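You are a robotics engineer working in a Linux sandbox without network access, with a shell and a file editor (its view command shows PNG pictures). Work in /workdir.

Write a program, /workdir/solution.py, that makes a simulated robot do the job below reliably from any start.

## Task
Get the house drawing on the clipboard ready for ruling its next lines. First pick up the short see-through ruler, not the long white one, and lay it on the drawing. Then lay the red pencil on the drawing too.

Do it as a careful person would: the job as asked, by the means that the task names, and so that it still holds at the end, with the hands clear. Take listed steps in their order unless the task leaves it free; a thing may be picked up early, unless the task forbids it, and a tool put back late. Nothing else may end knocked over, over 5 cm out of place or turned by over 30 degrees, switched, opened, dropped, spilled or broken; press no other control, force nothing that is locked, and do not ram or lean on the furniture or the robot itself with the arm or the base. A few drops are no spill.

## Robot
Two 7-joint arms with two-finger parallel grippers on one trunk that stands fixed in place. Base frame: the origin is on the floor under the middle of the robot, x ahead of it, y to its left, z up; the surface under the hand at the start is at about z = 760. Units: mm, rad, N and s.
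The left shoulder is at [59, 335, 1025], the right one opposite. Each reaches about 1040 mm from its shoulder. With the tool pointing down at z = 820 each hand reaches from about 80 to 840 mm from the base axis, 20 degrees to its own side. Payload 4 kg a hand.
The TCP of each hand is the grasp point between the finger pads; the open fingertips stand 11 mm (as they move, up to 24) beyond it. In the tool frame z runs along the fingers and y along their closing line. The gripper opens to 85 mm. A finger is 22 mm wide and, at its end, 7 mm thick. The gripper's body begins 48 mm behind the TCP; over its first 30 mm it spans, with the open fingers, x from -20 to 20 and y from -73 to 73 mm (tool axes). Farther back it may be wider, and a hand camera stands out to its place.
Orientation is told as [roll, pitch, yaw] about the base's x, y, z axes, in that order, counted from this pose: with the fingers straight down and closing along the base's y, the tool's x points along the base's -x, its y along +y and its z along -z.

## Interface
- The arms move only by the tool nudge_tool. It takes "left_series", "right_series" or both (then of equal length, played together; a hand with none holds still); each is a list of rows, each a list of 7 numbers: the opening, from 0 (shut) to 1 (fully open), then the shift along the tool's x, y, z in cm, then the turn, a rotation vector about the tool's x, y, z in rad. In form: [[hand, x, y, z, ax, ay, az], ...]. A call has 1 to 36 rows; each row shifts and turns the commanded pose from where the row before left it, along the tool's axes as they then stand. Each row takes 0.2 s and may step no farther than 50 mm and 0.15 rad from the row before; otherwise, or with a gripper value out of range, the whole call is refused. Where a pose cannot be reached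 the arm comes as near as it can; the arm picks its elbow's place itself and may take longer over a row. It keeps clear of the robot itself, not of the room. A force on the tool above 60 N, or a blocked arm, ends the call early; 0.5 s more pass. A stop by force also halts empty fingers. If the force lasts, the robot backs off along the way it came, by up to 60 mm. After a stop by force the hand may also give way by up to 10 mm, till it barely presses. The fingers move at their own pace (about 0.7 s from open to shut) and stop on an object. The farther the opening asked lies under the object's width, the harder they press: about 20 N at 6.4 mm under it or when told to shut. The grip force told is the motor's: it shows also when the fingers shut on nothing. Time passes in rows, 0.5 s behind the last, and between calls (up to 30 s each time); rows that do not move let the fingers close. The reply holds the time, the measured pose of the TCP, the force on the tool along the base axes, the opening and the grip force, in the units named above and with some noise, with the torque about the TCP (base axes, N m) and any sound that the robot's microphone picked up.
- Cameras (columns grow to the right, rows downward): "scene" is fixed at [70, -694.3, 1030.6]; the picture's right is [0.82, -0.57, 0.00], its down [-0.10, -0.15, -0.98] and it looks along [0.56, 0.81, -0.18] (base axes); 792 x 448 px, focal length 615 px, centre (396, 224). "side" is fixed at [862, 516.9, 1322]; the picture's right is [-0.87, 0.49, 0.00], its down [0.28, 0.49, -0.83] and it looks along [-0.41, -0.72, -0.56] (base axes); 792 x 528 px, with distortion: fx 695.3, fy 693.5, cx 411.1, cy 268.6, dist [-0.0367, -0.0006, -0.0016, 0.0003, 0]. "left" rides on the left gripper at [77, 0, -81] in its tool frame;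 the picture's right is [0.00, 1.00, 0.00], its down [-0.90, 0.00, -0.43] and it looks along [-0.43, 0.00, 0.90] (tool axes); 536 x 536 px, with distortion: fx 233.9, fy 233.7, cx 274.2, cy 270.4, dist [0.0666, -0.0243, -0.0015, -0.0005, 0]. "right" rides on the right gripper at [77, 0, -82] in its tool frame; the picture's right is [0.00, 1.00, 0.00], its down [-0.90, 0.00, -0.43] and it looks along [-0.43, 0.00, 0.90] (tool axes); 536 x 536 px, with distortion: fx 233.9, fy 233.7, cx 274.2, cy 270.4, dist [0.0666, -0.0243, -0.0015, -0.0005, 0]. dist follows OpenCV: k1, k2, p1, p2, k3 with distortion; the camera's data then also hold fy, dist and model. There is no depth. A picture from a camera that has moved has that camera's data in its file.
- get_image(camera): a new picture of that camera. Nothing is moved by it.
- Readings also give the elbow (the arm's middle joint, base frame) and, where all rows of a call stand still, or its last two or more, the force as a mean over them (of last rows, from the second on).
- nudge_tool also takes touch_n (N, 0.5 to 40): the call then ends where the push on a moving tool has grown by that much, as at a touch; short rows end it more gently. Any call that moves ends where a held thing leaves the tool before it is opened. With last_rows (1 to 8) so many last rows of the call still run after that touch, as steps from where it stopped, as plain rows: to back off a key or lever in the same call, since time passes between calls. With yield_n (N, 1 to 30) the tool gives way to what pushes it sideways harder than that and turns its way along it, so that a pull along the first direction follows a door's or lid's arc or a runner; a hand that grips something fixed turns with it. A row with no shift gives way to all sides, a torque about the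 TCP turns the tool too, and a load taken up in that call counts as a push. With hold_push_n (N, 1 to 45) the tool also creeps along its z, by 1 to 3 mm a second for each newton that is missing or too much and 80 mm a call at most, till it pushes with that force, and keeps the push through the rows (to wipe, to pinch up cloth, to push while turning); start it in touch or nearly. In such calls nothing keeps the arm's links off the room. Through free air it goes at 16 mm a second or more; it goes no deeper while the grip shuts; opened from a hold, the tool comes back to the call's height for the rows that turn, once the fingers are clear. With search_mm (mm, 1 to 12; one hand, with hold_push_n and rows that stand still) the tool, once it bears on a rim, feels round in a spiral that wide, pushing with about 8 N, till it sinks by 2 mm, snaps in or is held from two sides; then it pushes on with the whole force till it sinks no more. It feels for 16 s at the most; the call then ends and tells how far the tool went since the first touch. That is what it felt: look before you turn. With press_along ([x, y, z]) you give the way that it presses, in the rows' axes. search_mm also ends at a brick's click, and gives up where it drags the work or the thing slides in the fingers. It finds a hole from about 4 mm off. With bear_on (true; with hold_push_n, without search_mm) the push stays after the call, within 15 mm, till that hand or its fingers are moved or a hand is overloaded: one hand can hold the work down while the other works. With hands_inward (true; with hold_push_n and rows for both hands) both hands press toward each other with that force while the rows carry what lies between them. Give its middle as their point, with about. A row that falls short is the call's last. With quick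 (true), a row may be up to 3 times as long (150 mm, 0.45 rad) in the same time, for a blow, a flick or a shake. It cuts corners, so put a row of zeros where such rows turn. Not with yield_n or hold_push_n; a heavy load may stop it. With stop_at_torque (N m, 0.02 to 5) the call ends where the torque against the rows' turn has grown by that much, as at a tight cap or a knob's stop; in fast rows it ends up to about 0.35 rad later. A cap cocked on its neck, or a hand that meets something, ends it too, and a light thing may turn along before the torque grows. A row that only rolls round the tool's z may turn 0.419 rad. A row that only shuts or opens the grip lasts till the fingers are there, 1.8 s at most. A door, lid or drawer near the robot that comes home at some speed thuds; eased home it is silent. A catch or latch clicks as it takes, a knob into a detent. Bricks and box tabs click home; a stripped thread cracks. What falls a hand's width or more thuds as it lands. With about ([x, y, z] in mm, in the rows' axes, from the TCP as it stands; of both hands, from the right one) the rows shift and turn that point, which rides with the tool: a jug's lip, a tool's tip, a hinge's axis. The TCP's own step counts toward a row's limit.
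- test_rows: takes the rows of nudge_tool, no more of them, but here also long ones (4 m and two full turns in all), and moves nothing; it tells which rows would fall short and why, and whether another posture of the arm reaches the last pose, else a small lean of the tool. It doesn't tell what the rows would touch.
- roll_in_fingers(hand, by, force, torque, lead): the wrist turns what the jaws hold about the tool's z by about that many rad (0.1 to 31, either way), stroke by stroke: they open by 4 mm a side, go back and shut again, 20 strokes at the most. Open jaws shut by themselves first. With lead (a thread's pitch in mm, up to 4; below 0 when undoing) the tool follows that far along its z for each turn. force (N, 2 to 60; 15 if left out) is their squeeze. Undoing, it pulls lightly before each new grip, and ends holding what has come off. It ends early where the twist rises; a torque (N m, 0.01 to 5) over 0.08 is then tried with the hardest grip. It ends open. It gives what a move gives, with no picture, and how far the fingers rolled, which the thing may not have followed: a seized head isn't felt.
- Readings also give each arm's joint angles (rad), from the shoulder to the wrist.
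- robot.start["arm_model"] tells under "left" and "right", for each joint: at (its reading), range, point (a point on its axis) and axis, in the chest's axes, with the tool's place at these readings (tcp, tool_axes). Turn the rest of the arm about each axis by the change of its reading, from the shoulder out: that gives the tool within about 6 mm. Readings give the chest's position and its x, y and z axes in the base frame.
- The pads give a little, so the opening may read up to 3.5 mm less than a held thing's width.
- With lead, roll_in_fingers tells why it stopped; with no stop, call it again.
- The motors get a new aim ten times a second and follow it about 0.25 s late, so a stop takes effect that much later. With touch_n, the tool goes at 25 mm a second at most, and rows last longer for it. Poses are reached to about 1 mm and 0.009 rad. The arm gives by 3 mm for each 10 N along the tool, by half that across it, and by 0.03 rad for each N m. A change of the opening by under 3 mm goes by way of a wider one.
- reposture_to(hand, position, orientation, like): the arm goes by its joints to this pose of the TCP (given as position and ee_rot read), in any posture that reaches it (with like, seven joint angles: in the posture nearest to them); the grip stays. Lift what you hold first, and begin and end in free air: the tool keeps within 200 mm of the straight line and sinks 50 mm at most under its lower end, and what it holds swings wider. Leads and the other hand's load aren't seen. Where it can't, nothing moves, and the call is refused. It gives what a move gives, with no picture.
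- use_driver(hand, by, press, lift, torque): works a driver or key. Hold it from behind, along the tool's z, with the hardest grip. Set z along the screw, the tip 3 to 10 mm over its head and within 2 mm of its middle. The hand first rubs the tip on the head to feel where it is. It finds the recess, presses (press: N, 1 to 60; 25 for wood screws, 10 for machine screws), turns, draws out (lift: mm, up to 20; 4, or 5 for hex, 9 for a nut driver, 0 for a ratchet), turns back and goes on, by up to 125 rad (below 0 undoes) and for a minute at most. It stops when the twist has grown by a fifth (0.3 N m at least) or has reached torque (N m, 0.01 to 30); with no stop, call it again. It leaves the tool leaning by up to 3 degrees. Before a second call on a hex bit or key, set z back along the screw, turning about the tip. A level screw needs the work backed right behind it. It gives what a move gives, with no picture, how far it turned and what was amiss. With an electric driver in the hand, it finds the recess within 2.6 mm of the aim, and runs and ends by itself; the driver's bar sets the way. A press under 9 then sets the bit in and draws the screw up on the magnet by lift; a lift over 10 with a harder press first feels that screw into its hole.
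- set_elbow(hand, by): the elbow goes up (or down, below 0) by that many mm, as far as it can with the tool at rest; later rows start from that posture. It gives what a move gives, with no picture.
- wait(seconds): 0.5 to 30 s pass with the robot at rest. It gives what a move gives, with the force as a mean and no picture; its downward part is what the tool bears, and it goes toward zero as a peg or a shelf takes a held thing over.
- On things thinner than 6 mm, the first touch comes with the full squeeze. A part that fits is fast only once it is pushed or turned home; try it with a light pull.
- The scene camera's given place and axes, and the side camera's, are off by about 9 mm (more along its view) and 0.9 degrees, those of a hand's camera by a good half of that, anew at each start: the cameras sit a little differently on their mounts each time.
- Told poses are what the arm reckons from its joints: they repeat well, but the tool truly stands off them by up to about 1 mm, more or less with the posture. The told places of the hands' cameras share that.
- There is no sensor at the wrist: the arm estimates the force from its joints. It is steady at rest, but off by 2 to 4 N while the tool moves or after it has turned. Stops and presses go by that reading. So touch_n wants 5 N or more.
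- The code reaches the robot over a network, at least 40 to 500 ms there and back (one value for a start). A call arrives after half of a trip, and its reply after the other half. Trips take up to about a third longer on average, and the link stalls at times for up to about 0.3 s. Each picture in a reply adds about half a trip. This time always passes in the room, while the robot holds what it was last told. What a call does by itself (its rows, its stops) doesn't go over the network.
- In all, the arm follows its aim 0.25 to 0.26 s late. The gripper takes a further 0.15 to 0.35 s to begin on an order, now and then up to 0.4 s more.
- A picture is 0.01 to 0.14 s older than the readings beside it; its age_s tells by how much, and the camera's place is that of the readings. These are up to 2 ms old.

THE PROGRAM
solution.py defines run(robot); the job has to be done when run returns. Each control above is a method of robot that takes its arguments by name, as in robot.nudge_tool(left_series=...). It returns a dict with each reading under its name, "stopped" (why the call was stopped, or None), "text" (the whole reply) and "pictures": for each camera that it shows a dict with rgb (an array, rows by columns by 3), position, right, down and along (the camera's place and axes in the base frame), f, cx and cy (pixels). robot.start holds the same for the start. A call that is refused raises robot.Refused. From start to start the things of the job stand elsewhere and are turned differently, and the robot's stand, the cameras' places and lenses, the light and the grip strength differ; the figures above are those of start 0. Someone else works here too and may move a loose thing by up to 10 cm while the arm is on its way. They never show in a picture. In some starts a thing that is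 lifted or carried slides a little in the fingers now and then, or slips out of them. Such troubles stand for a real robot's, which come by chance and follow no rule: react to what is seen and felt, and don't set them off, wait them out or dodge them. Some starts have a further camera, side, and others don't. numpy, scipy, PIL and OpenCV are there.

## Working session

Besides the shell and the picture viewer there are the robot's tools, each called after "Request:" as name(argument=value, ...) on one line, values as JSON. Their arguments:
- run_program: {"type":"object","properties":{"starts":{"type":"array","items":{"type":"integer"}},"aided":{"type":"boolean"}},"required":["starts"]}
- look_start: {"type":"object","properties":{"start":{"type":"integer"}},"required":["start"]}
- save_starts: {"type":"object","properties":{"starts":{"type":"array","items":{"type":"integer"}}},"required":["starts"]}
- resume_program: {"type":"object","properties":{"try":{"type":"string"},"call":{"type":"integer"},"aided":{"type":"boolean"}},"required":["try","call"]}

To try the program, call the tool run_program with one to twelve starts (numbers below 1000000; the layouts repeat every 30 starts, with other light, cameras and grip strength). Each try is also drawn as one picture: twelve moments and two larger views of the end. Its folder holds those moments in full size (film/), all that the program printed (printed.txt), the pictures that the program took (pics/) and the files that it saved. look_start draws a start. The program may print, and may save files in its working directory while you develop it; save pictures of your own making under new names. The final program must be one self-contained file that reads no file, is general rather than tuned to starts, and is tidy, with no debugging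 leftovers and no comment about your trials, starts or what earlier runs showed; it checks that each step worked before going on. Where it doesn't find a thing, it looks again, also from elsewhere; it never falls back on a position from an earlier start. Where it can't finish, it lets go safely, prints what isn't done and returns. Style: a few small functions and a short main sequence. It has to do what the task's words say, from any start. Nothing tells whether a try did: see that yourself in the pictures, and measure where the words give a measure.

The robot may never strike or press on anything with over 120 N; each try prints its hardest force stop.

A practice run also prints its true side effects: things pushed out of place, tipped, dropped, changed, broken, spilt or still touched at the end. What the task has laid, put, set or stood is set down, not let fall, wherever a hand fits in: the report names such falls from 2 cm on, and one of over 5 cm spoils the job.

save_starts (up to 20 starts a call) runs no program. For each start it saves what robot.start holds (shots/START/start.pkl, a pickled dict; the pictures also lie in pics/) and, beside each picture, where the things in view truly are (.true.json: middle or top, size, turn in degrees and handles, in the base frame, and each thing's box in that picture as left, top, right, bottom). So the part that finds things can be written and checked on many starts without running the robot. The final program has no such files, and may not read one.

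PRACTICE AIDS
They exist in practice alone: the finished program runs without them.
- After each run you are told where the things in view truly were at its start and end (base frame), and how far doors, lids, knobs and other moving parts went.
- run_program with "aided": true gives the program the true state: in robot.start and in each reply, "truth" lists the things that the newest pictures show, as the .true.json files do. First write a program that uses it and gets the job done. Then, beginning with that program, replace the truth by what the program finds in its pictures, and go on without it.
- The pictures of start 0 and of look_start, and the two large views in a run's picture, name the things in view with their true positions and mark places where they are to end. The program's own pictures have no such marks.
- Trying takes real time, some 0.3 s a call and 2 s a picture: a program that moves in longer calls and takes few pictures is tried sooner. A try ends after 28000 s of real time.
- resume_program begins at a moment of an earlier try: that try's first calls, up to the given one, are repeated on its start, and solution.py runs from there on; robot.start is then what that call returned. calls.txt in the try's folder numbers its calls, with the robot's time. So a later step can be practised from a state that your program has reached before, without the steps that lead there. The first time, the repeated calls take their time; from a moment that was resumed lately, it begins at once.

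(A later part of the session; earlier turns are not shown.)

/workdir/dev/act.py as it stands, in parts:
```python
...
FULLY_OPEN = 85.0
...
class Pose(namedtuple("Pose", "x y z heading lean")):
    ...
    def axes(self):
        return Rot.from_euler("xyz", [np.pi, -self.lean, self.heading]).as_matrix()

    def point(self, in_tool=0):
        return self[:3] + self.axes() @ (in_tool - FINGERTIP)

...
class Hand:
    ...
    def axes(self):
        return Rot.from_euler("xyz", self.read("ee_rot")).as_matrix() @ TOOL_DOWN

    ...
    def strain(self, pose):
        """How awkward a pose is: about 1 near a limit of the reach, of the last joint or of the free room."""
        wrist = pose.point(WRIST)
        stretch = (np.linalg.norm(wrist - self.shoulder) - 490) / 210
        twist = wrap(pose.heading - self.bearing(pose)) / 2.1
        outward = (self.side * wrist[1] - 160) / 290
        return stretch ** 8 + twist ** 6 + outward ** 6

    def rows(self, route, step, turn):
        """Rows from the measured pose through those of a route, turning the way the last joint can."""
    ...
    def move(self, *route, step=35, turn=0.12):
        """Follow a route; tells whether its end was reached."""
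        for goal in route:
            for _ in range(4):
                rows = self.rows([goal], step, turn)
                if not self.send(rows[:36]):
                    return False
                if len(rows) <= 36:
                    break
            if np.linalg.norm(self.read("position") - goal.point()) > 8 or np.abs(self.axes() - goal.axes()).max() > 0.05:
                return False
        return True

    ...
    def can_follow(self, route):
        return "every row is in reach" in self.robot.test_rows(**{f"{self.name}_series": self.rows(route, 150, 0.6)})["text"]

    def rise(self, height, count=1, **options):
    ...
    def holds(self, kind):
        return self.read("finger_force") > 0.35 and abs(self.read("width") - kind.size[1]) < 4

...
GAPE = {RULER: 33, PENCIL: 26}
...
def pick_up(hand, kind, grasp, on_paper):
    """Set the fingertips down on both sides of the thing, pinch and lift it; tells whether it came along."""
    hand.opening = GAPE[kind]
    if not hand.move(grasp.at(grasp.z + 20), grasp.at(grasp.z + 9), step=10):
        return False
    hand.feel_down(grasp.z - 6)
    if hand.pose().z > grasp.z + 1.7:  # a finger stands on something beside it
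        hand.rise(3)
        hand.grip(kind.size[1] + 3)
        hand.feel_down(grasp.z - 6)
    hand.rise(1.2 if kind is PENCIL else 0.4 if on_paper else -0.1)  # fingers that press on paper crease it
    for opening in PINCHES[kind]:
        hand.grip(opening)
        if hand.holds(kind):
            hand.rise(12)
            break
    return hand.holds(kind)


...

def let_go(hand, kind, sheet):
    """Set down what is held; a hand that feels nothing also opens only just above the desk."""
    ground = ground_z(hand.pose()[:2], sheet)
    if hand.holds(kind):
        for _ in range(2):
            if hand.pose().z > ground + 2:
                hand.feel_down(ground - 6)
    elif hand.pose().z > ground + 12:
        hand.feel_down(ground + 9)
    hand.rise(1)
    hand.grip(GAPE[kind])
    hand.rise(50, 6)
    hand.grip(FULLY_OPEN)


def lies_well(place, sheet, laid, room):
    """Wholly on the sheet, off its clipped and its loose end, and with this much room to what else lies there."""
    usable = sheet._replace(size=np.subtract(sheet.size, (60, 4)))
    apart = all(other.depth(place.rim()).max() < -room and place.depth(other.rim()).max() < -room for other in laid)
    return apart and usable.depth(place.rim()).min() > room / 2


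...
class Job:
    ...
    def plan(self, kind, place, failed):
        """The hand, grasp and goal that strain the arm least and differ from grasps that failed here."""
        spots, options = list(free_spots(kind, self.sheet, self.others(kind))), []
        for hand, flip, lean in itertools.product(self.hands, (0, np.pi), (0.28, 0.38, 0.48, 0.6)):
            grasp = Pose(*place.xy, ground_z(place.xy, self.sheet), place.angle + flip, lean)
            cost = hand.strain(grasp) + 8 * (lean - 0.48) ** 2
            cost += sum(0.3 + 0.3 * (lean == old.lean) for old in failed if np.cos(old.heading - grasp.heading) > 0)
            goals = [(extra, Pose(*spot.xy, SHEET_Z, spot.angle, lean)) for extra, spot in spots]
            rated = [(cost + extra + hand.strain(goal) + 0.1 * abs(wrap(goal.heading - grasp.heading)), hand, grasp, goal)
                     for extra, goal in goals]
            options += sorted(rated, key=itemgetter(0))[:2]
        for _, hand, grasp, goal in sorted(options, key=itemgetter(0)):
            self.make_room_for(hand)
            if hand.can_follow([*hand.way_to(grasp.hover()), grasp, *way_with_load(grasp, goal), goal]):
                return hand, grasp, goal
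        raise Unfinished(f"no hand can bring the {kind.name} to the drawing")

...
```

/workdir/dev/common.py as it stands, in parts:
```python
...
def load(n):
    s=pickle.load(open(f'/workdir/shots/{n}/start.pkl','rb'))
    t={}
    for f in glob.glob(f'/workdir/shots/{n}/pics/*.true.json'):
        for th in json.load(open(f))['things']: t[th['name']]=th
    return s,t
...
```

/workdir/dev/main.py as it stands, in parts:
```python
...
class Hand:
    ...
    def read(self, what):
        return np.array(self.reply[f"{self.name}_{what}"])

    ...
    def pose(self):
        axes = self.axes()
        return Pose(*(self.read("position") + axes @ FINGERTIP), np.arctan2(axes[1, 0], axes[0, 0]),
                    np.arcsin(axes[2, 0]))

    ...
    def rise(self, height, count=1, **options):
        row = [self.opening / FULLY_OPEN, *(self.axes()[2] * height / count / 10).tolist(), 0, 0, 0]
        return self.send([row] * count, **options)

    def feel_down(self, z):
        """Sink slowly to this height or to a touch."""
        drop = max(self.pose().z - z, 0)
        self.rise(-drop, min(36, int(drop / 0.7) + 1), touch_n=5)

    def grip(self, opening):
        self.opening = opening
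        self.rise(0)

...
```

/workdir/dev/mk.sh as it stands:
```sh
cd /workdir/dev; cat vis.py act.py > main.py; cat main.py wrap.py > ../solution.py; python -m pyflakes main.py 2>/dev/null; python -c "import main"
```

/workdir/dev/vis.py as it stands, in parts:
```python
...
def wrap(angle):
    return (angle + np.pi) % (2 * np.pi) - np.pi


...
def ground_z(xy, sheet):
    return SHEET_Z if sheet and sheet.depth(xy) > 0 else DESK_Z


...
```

View /workdir/runs/017_start15/film.png

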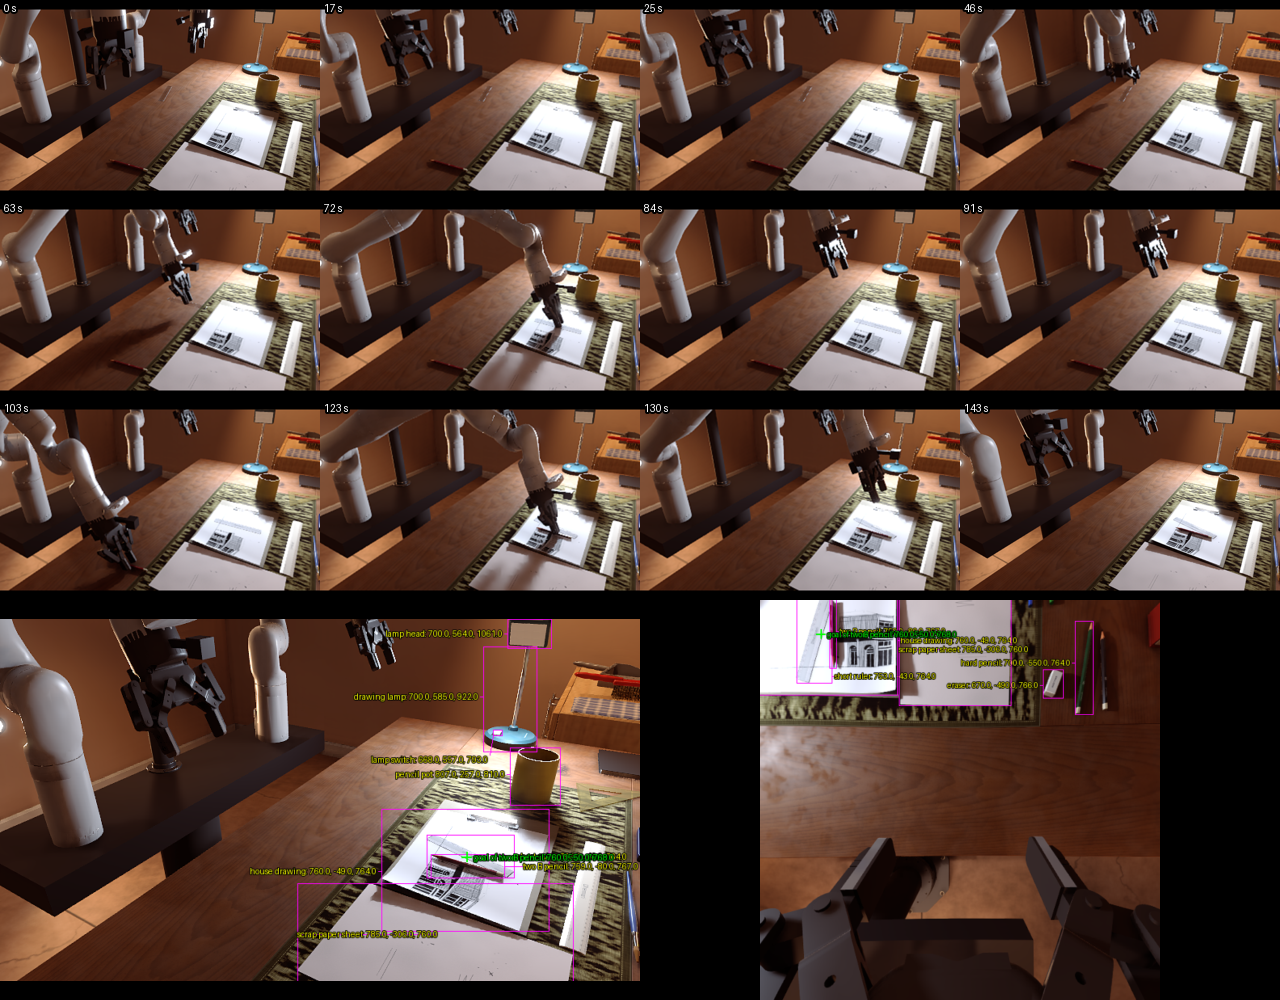

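```bash
cd /workdir/dev; grep -v cand ../runs/017_start15/res.txt | cut -c1-150 | sed -n 46,75p; grep -E "pic|PLAN|CARRY" ../runs/017_start12/res.txt | cut -c1-150; ls ../runs/017_start15/pics ../runs/017_start15/film
```

```text
     42 r 22 t 102.8 [547.2, -381.7, 760.8] Fz -0.2 w 26.4 0.2 q7 1.576 stopped in row 17 (right hand): the forc 
     43 r 1 t 103.7 [547.2, -381.6, 761.7] Fz -1.1 w 26.4 0.1 q7 1.578  
     44 r 1 t 105.0 [547.2, -381.6, 761.8] Fz -1.0 w 8.0 23.5 q7 1.578  
     45 r 1 t 106.0 [547.0, -381.4, 774.1] Fz -2.0 w 8.0 23.8 q7 1.613  
PICK red pencil True {'on_paper': np.False_} 8.0 23.8
     46 r 3 t 107.3 [548.1, -380.3, 802.0] Fz -2.4 w 8.0 23.3 q7 1.71  
     47 r 26 t 113.4 [558.0, -79.2, 801.9] Fz -1.7 w 8.0 23.9 q7 1.356  
     48 r 17 t 117.5 [760.0, -81.0, 775.0] Fz -0.7 w 8.0 23.7 q7 2.004  
CARRY red pencil True went 368 of 369 8.0 23.7
     49 r 26 t 122.6 [760.2, -80.4, 765.1] Fz 0.6 w 8.0 23.3 q7 1.988 stopped in row 22 (right hand): the forc 
     50 r 1 t 123.6 [760.2, -80.3, 765.6] Fz -0.5 w 8.0 23.3 q7 1.988  
     51 r 1 t 124.8 [760.2, -80.1, 765.9] Fz -0.7 w 25.9 0.1 q7 1.995  
     52 r 6 t 126.7 [759.6, -81.5, 816.2] Fz -2.0 w 25.9 0.1 q7 2.066  
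     53 r 1 t 128.6 [759.6, -81.3, 815.8] Fz -1.4 w 85.1 0.1 q7 2.066  
     54 r 3 t 130.0 [759.5, -81.6, 889.8] Fz -0.6 w 85.1 0.1 q7 2.18  
     55 r 5 t 131.8 [652.2, -138.8, 889.1] Fz 0.3 w 85.1 0.0 q7 2.627  
     56 pic ([753.0, -43.0, 764.0], 163.0, 0) ([759.0, -80.0, 767.0], -179.0, 12)
     57 r 5 t 134.5 [614.1, -54.2, 928.5] Fz -0.9 w 85.1 0.1 q7 1.916  
     58 pic ([753.0, -43.0, 764.0], 163.0, 0) ([759.0, -80.0, 767.0], -179.0, 12)
     59 r 1 t 137.7 [615.7, -54.3, 927.3] Fz -1.0 w 85.1 0.0 q7 1.916  
     60 pic ([753.0, -43.0, 764.0], 163.0, 0) ([759.0, -80.0, 767.0], -179.0, 12)
     61 r 10 t 143.4 [415.6, -320.4, 980.4] Fz -1.1 w 85.1 0.0 q7 2.564  
END {'name': 'house drawing', 'centre': [760.0, -49.0, 764.0], 'corners': [[866.0, -198.0, 765.0], [865.0, 99.0, 763.0], [655.0, 99.0, 763.0], [656.0,
     4 pic ([410.0, 145.0, 761.0], 38.0, 0) ([467.0, -245.0, 764.0], 122.0, 0)
     6 pic ([410.0, 145.0, 761.0], 38.0, 0) ([467.0, -245.0, 764.0], 122.0, 0)
     9 pic ([410.0, 145.0, 761.0], 38.0, 0) ([467.0, -245.0, 764.0], 122.0, 0)
     11 pic ([410.0, 145.0, 761.0], 38.0, 0) ([467.0, -245.0, 764.0], 122.0, 0)
PLAN short ruler left [408.43, 144.61, 760.0, 0.67, 0.48] [758.53, 75.12, 763.5, 6.28, 0.48]
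     15 pic ([474.0, 156.0, 761.0], 37.0, 0) ([467.0, -245.0, 764.0], 122.0, 0)
PLAN short ruler left [469.26, 156.66, 760.0, 0.65, 0.48] [758.53, 75.12, 763.5, 6.28, 0.48]
     20 pic ([504.0, 161.0, 761.0], 37.0, 0) ([467.0, -245.0, 764.0], 122.0, 0)
PLAN short ruler left [502.64, 162.2, 760.0, 0.65, 0.48] [758.53, 75.12, 763.5, 6.28, 0.48]
     23 pic ([504.0, 161.0, 761.0], 37.0, 0) ([467.0, -245.0, 764.0], 122.0, 0)
CARRY short ruler True went 271 of 270 24.0 2.0
     40 pic ([760.0, 74.0, 764.0], 0.0, 0) ([467.0, -245.0, 764.0], 122.0, 0)
     42 pic ([760.0, 74.0, 764.0], 0.0, 0) ([467.0, -245.0, 764.0], 122.0, 0)
PLAN red pencil right [469.53, -245.9, 760.0, 5.27, 0.6] [757.11, 22.89, 763.5, 6.28, 0.6]
     47 pic ([760.0, 74.0, 764.0], 0.0, 0) ([467.0, -245.0, 764.0], 122.0, 0)
CARRY red pencil False went 158 of 394 0.0 26.5
     63 pic ([760.0, 74.0, 764.0], 0.0, 0) ([516.0, -118.0, 764.0], 144.0, 60)
PLAN red pencil left [519.4, -118.4, 760.0, 5.67, 0.48] [757.11, 22.89, 763.5, 6.28, 0.48]
     68 pic ([760.0, 74.0, 764.0], 0.0, 0) ([516.0, -118.0, 764.0], 144.0, 60)
CARRY red pencil True went 278 of 279 8.0 32.7
     85 pic ([760.0, 80.0, 764.0], -8.0, 0) ([757.0, 23.0, 767.0], 180.0, 60)
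     87 pic ([760.0, 80.0, 764.0], -8.0, 0) ([757.0, 23.0, 767.0], 180.0, 60)
     89 pic ([760.0, 80.0, 764.0], -8.0, 0) ([757.0, 23.0, 767.0], 180.0, 60)
../runs/017_start15/film:
00_0s.png
01_17s.png
02_25s.png
03_46s.png
04_63s.png
05_72s.png
06_84s.png
07_91s.png
08_103s.png
09_123s.png
10_130s.png
11_143s.png

../runs/017_start15/pics:
000_left.json
000_left.png
000_right.json
000_right.png
000_scene.json
000_scene.png
000_side.json
000_side.png
006_right.json
006_right.png
008_right.json
008_right.png
012_left.json
012_left.png
014_left.json
014_left.png
021_right.json
021_right.png
042_right.json
042_right.png
045_right.json
045_right.png
050_right.json
050_right.png
072_right.json
072_right.png
074_right.json
074_right.png
077_right.json
077_right.png
```

```bash
cd /workdir/dev; python - <<'E'
import cv2,glob,numpy as np
fs=sorted(glob.glob('../runs/017_start15/film/*'))[7:]
ims=[]
for f in fs[1:]:
    im=cv2.imread(f); h,w=im.shape[:2]
    c=im[int(h*.42):int(h*.92),int(w*.55):int(w*.92)]
    c=cv2.resize(c,None,fx=2.2,fy=2.2,interpolation=cv2.INTER_CUBIC); cv2.putText(c,f[-11:],(5,20),0,.6,(0,255,0),2); ims.append(c)
cv2.imwrite('m1.png',np.vstack([np.hstack(ims[:2]),np.hstack(ims[2:4])]))
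E
sed -n 46,56p ../runs/017_start15/calls.txt | cut -c1-330
```

```text
46 107.3 s nudge_tool
47 113.4 s nudge_tool
48 117.5 s nudge_tool
49 122.6 s nudge_tool
50 123.6 s nudge_tool
51 124.8 s nudge_tool
52 126.7 s nudge_tool
53 128.6 s nudge_tool
54 130.0 s nudge_tool
55 131.8 s nudge_tool
56 132.0 s get_image
```

View /workdir/dev/m1.png

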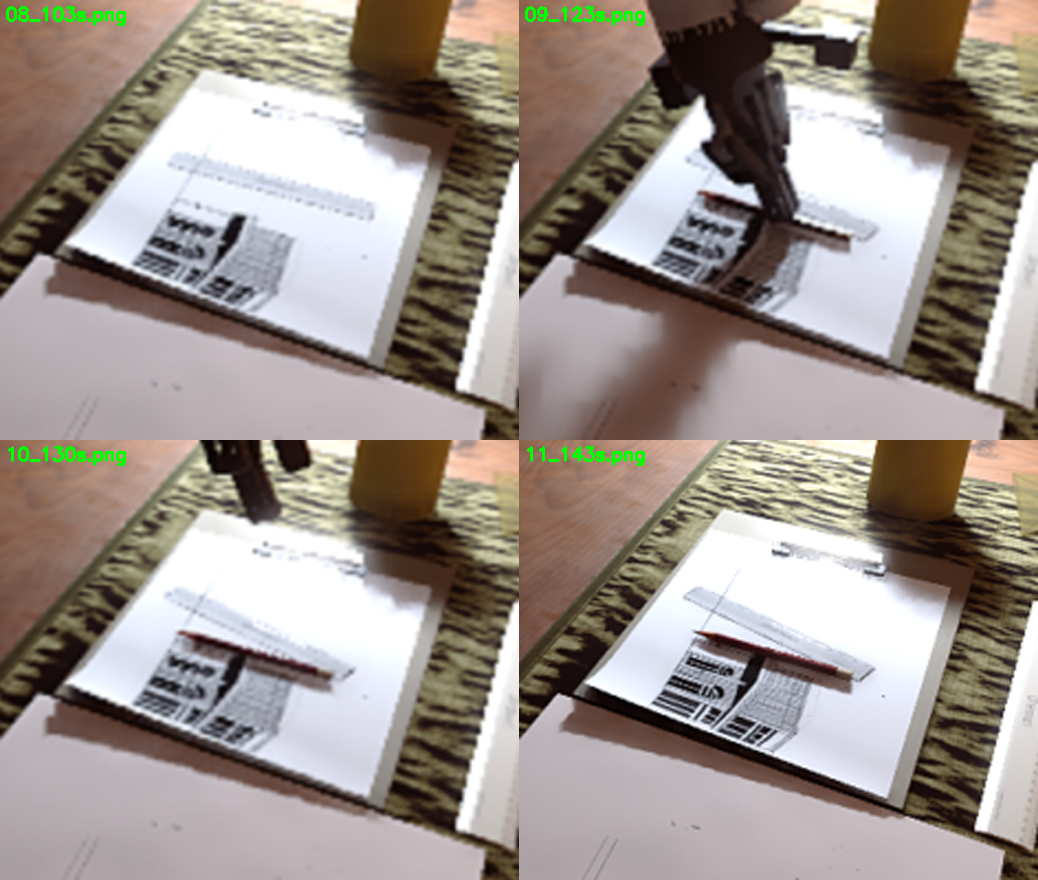

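```bash
cd /workdir/dev; cat > exp2.py <<'E'


def run(robot):
    out = open('res.txt', 'w')
    hand = Hand(robot, 'right' if robot.start['right_width'] < 20 else 'left'); hand.opening = 0
    def log(tag):
        T = {t['name']: t for t in robot.get_image(camera='scene')['truth']}
        r, p = T.get('short ruler'), T.get('two B pencil')
        print(tag, round(hand.pose().z, 1), hand.read('ft_force'), r and (r['centre'], r['yaw']), p and (p['centre'], p['foot_top_z']), file=out, flush=True)
    log('start')
    hand.rise(767.5 - hand.pose().z, 4); log('low')
    for i in range(9):
        hand.rise(-0.7); log(i)
    for i in range(3):
        hand.reply = robot.wait(seconds=1); log('wait')
    for i in range(6):
        hand.rise(10, 2); log('up')
        hand.feel_down(757.5); log('touch')
    hand.rise(1); hand.grip(26); hand.rise(50, 6); log('end')
E
cat main.py exp2.py > ../solution.py
```

```text
(no output)
```

Request:
resume_program(try="017_start15", call=48, aided=true)

```text
start 15: the program ran to its end; ended at 177 s after 55 calls; force stops 0; side effects: none; picture: runs/018_start15/film.png
truly, at the start (base frame, mm): short ruler middle [403.0, 84.0, 761.0], turned -75.0 degrees; house drawing middle [760.0, -50.0, 764.0], its own corners [[655.0, 98.0, 763.0], [655.0, -197.0, 776.0], [865.0, -198.0, 765.0], [865.0, 98.0, 763.0]], 100% lying open; two B pencil middle [546.0, -382.0, 764.0], turned -170.0 degrees; eraser middle [670.0, -490.0, 766.0], turned -20.0 degrees; wire clip middle [765.0, 88.0, 766.0], turned to 0.4 degrees (shut -1.0, open 75.0); clipboard middle [764.0, -27.0, 764.0], turned -90.0 degrees; pencil pot middle [807.0, 257.0, 810.0], turned -90.0 degrees; hard pencil middle [700.0, -550.0, 764.0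], turned -8.0 degrees; instrument drawer middle [547.0, -50.0, 659.0], slid to 0.0 (shut 0.0, open 320.0); eraser drawer middle [547.0, -457.0, 659.0], slid to 0.0 (shut 0.0, open 320.0); scrap paper sheet middle [785.0, -306.0, 760.0], its own corners [[637.0, -199.0, 760.0], [635.0, -409.0, 760.0], [932.0, -412.0, 760.0], [934.0, -202.0, 760.0]], 100% lying open; soft pencil middle [695.0, -585.0, 764.0], turned 3.0 degrees; pencil drawer middle [547.0, 357.0, 659.0], slid to 0.0 (shut 0.0, open 320.0)
truly, at the end (base frame, mm): short ruler middle [749.0, -39.0, 764.0], turned 174.0 degrees; house drawing middle [761.0, -48.0, 764.0], its own corners [[655.0, 100.0, 763.0], [658.0, -196.0, 775.0], [868.0, -195.0, 765.0], [865.0, 101.0, 763.0]], 100% lying open; two B pencil middle [760.0, -80.0, 767.0], turned 179.0 degrees; clipboard middle [764.0, -27.0, 764.0], turned -90.0 degrees; wire clip middle [765.0, 88.0, 766.0], turned to 0.4 degrees (shut -1.0, open 75.0); long ruler middle [938.0, -40.0, 761.0], turned 88.0 degrees; scrap paper sheet middle [785.0, -306.0, 760.0], its own corners [[637.0, -199.0, 760.0], [635.0, -409.0, 760.0], [932.0, -412.0, 760.0], [934.0, -202.0, 760.0]], 100% lying open; art brush middle [1000.0, -70.0, 765.0], turned -87.0 degrees; instrument drawer middle [547.0, -50.0, 659.0], slid to 0.0 (shut 0.0, open 320.0); pencil pot middle [807.0, 257.0, 810.0], turned -90.0 degrees; sponge middle [1100.0, -30.0, 776.0]; ink pad middle [1042.0, 140.0, 767.0], turned -90.0 degrees; pencil drawer middle [547.0, 357.0, 659.0], slid to 0.0 (shut 0.0, open 320.0); lamp head middle [700.0, 564.0, 1061.0], turned to 0.0 degrees (shut -25.0, open 20.0); colour pencil middle [900.0, -450.0, 764.0], turned -2.0 degrees; lamp switch middle [668.0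, 557.0, 793.0], turned to 10.0 degrees (shut -10.0, open 10.0)
truly, parts that move: wire clip turns from -1 (shut) to 75 (open) degrees: 0.4 at the start, 0.4 to 0.4 on the way, 0.4 at the end; instrument drawer slides from 0 (shut) to 320 (open) mm: 0 at the start, 0 to 0 on the way, 0 at the end; eraser drawer slides from 0 (shut) to 320 (open) mm: 0 at the start, 0 to 0 on the way, 0 at the end; pencil drawer slides from 0 (shut) to 320 (open) mm: 0 at the start, 0 to 0 on the way, 0 at the end; lamp head turns from -25 (shut) to 20 (open) degrees: 0 at the start, 0 to 0 on the way, 0 at the end; lamp switch turns from -10 (shut) to 10 (open) degrees: 10 at the start, 10 to 10 on the way, 10 at the end; ink pad lid turns from 0 (shut) to 172 (open) degrees: 172 at the start, 172 to 172 on the way, 172 at the end; shavings drawer slides from 0 (shut) to 50 (open) mm: 0 at the start, 0 to 0 on the way, 0 at the end
```

```bash
cd /workdir; cat $(ls -d runs/* | tail -1)/res.txt
```

```text
start 775.0 [-1.3 -0.5 -0.7] ([760.0, -28.0, 764.0], -179.0) ([759.0, -81.0, 777.0], [773.0, 780.0])
low 767.8 [ 0.  -0.1 -0.1] ([760.0, -28.0, 764.0], -179.0) ([759.0, -80.0, 769.0], [766.0, 773.0])
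0 767.6 [-0.3 -0.4 -0.2] ([760.0, -28.0, 764.0], -179.0) ([759.0, -80.0, 769.0], [766.0, 773.0])
1 766.6 [-0.4 -0.7 -0.1] ([760.0, -28.0, 764.0], -179.0) ([759.0, -80.0, 768.0], [765.0, 772.0])
2 765.9 [-0.5 -0.3 -0.3] ([760.0, -28.0, 764.0], -179.0) ([759.0, -80.0, 767.0], [764.0, 771.0])
3 765.9 [-0.3 -0.5 -0.3] ([760.0, -28.0, 764.0], -179.0) ([759.0, -80.0, 767.0], [764.0, 771.0])
4 765.4 [-0.8 -0.4  0.1] ([759.0, -29.0, 764.0], -179.0) ([759.0, -80.0, 767.0], [763.0, 770.0])
5 764.9 [-0.7 -0.5  1.2] ([759.0, -30.0, 764.0], -179.0) ([759.0, -80.0, 767.0], [763.0, 770.0])
6 764.9 [-0.9 -0.7  2.9] ([759.0, -29.0, 764.0], -179.0) ([759.0, -80.0, 767.0], [763.0, 770.0])
7 764.9 [-1.5 -0.5  2.6] ([758.0, -34.0, 764.0], -176.0) ([759.0, -80.0, 767.0], [763.0, 770.0])
8 764.8 [-0.5 -0.6  3.1] ([761.0, -35.0, 764.0], -177.0) ([759.0, -80.0, 767.0], [763.0, 770.0])
wait 764.8 [-0.6 -0.6  3.5] ([759.0, -37.0, 764.0], -179.0) ([759.0, -80.0, 767.0], [763.0, 770.0])
wait 764.8 [-0.7 -0.2  3.4] ([761.0, -33.0, 764.0], -179.0) ([759.0, -80.0, 767.0], [763.0, 770.0])
wait 764.8 [-0.6 -0.5  3.2] ([762.0, -35.0, 764.0], -180.0) ([759.0, -80.0, 767.0], [763.0, 770.0])
up 771.4 [-0.9 -0.7 -2.4] ([762.0, -36.0, 764.0], 178.0) ([759.0, -80.0, 773.0], [769.0, 777.0])
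touch 765.2 [-0.2  0.1  2.6] ([762.0, -31.0, 764.0], -179.0) ([759.0, -80.0, 767.0], [763.0, 771.0])
up 774.8 [-0.5  1.1  0.1] ([762.0, -32.0, 764.0], -179.0) ([759.0, -81.0, 777.0], [773.0, 781.0])
touch 764.9 [-0.2 -0.6  1.7] ([757.0, -36.0, 764.0], 177.0) ([759.0, -81.0, 767.0], [763.0, 771.0])
up 774.7 [ 0.5 -0.6  0.8] ([754.0, -37.0, 764.0], 175.0) ([759.0, -80.0, 776.0], [773.0, 780.0])
touch 765.0 [-0.9 -0.6  2.2] ([751.0, -39.0, 764.0], 173.0) ([759.0, -80.0, 767.0], [763.0, 771.0])
up 774.6 [-0.6 -0.7 -1.4] ([750.0, -37.0, 764.0], 174.0) ([759.0, -80.0, 776.0], [773.0, 780.0])
touch 765.1 [-0.5 -0.3  2.6] ([751.0, -31.0, 764.0], 175.0) ([759.0, -80.0, 767.0], [763.0, 771.0])
up 774.7 [-0.2  0.  -0.1] ([752.0, -31.0, 764.0], 175.0) ([759.0, -80.0, 776.0], [773.0, 780.0])
touch 764.9 [-0.2 -0.5  3. ] ([751.0, -30.0, 764.0], 176.0) ([759.0, -80.0, 767.0], [763.0, 771.0])
up 775.0 [-0.2 -0.3  0. ] ([751.0, -30.0, 764.0], 176.0) ([760.0, -81.0, 777.0], [773.0, 781.0])
touch 765.0 [ 1.1 -0.4  3.6] ([750.0, -32.0, 764.0], 175.0) ([760.0, -80.0, 767.0], [763.0, 771.0])
end 816.0 [2.  1.1 0. ] ([749.0, -39.0, 764.0], 174.0) ([760.0, -80.0, 767.0], [763.0, 770.0])
```

```bash
cd /workdir/dev
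python - <<'E'
from common import *
print({tuple(load(n)[1].get('short ruler',{}).get('foot_top_z',[])) for n in range(40)}, {load(n)[1].get('clipboard',{}).get('yaw') for n in range(40)})
a=open('act.py').read()
def rep(s,old,new):
    assert s.count(old)==1,(s.count(old),old)
    return s.replace(old,new)
a=rep(a,'''            hand.rise(12)
            break
    return''','''            break
    hand.rise(12)
    return''')
i=a.index('def let_go'); j=a.index('def lies_well')
a=a[:i]+'''def let_go(hand, kind, sheet):
    """Set down what is held without pressing on the sheet; a hand that feels nothing opens low as well."""
    low = ground_z(hand.pose()[:2], sheet) + (3.2 if hand.holds(kind) else 12)
    for _ in range(2):
        if hand.pose().z > low + 2:
            hand.feel_down(low)
    hand.grip(GAPE[kind])
    hand.rise(50, 6)
    hand.grip(FULLY_OPEN)


'''+a[j:]
a=rep(a,'''            if np.linalg.norm(self.read("position") - goal.point()) > 8 or np.abs(self.axes() - goal.axes()).max() > 0.05:
''','''            off = np.linalg.norm(self.read("position") - goal.point())
            if off > 8 or np.abs(self.axes() - goal.axes()).max() > 0.05:
''')
a=rep(a,'''        return "every row is in reach" in self.robot.test_rows(**{f"{self.name}_series": self.rows(route, 150, 0.6)})["text"]
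''','''        verdict = self.robot.test_rows(**{f"{self.name}_series": self.rows(route, 150, 0.6)})
        return "every row is in reach" in verdict["text"]
''')
a=rep(a,'''            rated = [(cost + extra + hand.strain(goal) + 0.1 * abs(wrap(goal.heading - grasp.heading)), hand, grasp, goal)
                     for extra, goal in goals]
''','''            rated = [(cost + extra + hand.strain(goal) + 0.1 * abs(wrap(goal.heading - grasp.heading)),
                      hand, grasp, goal) for extra, goal in goals]
''')
open('act.py','w').write(a)
E
sh mk.sh
```

```text
{(760.0, 762.0)} {None, -90.0}
```

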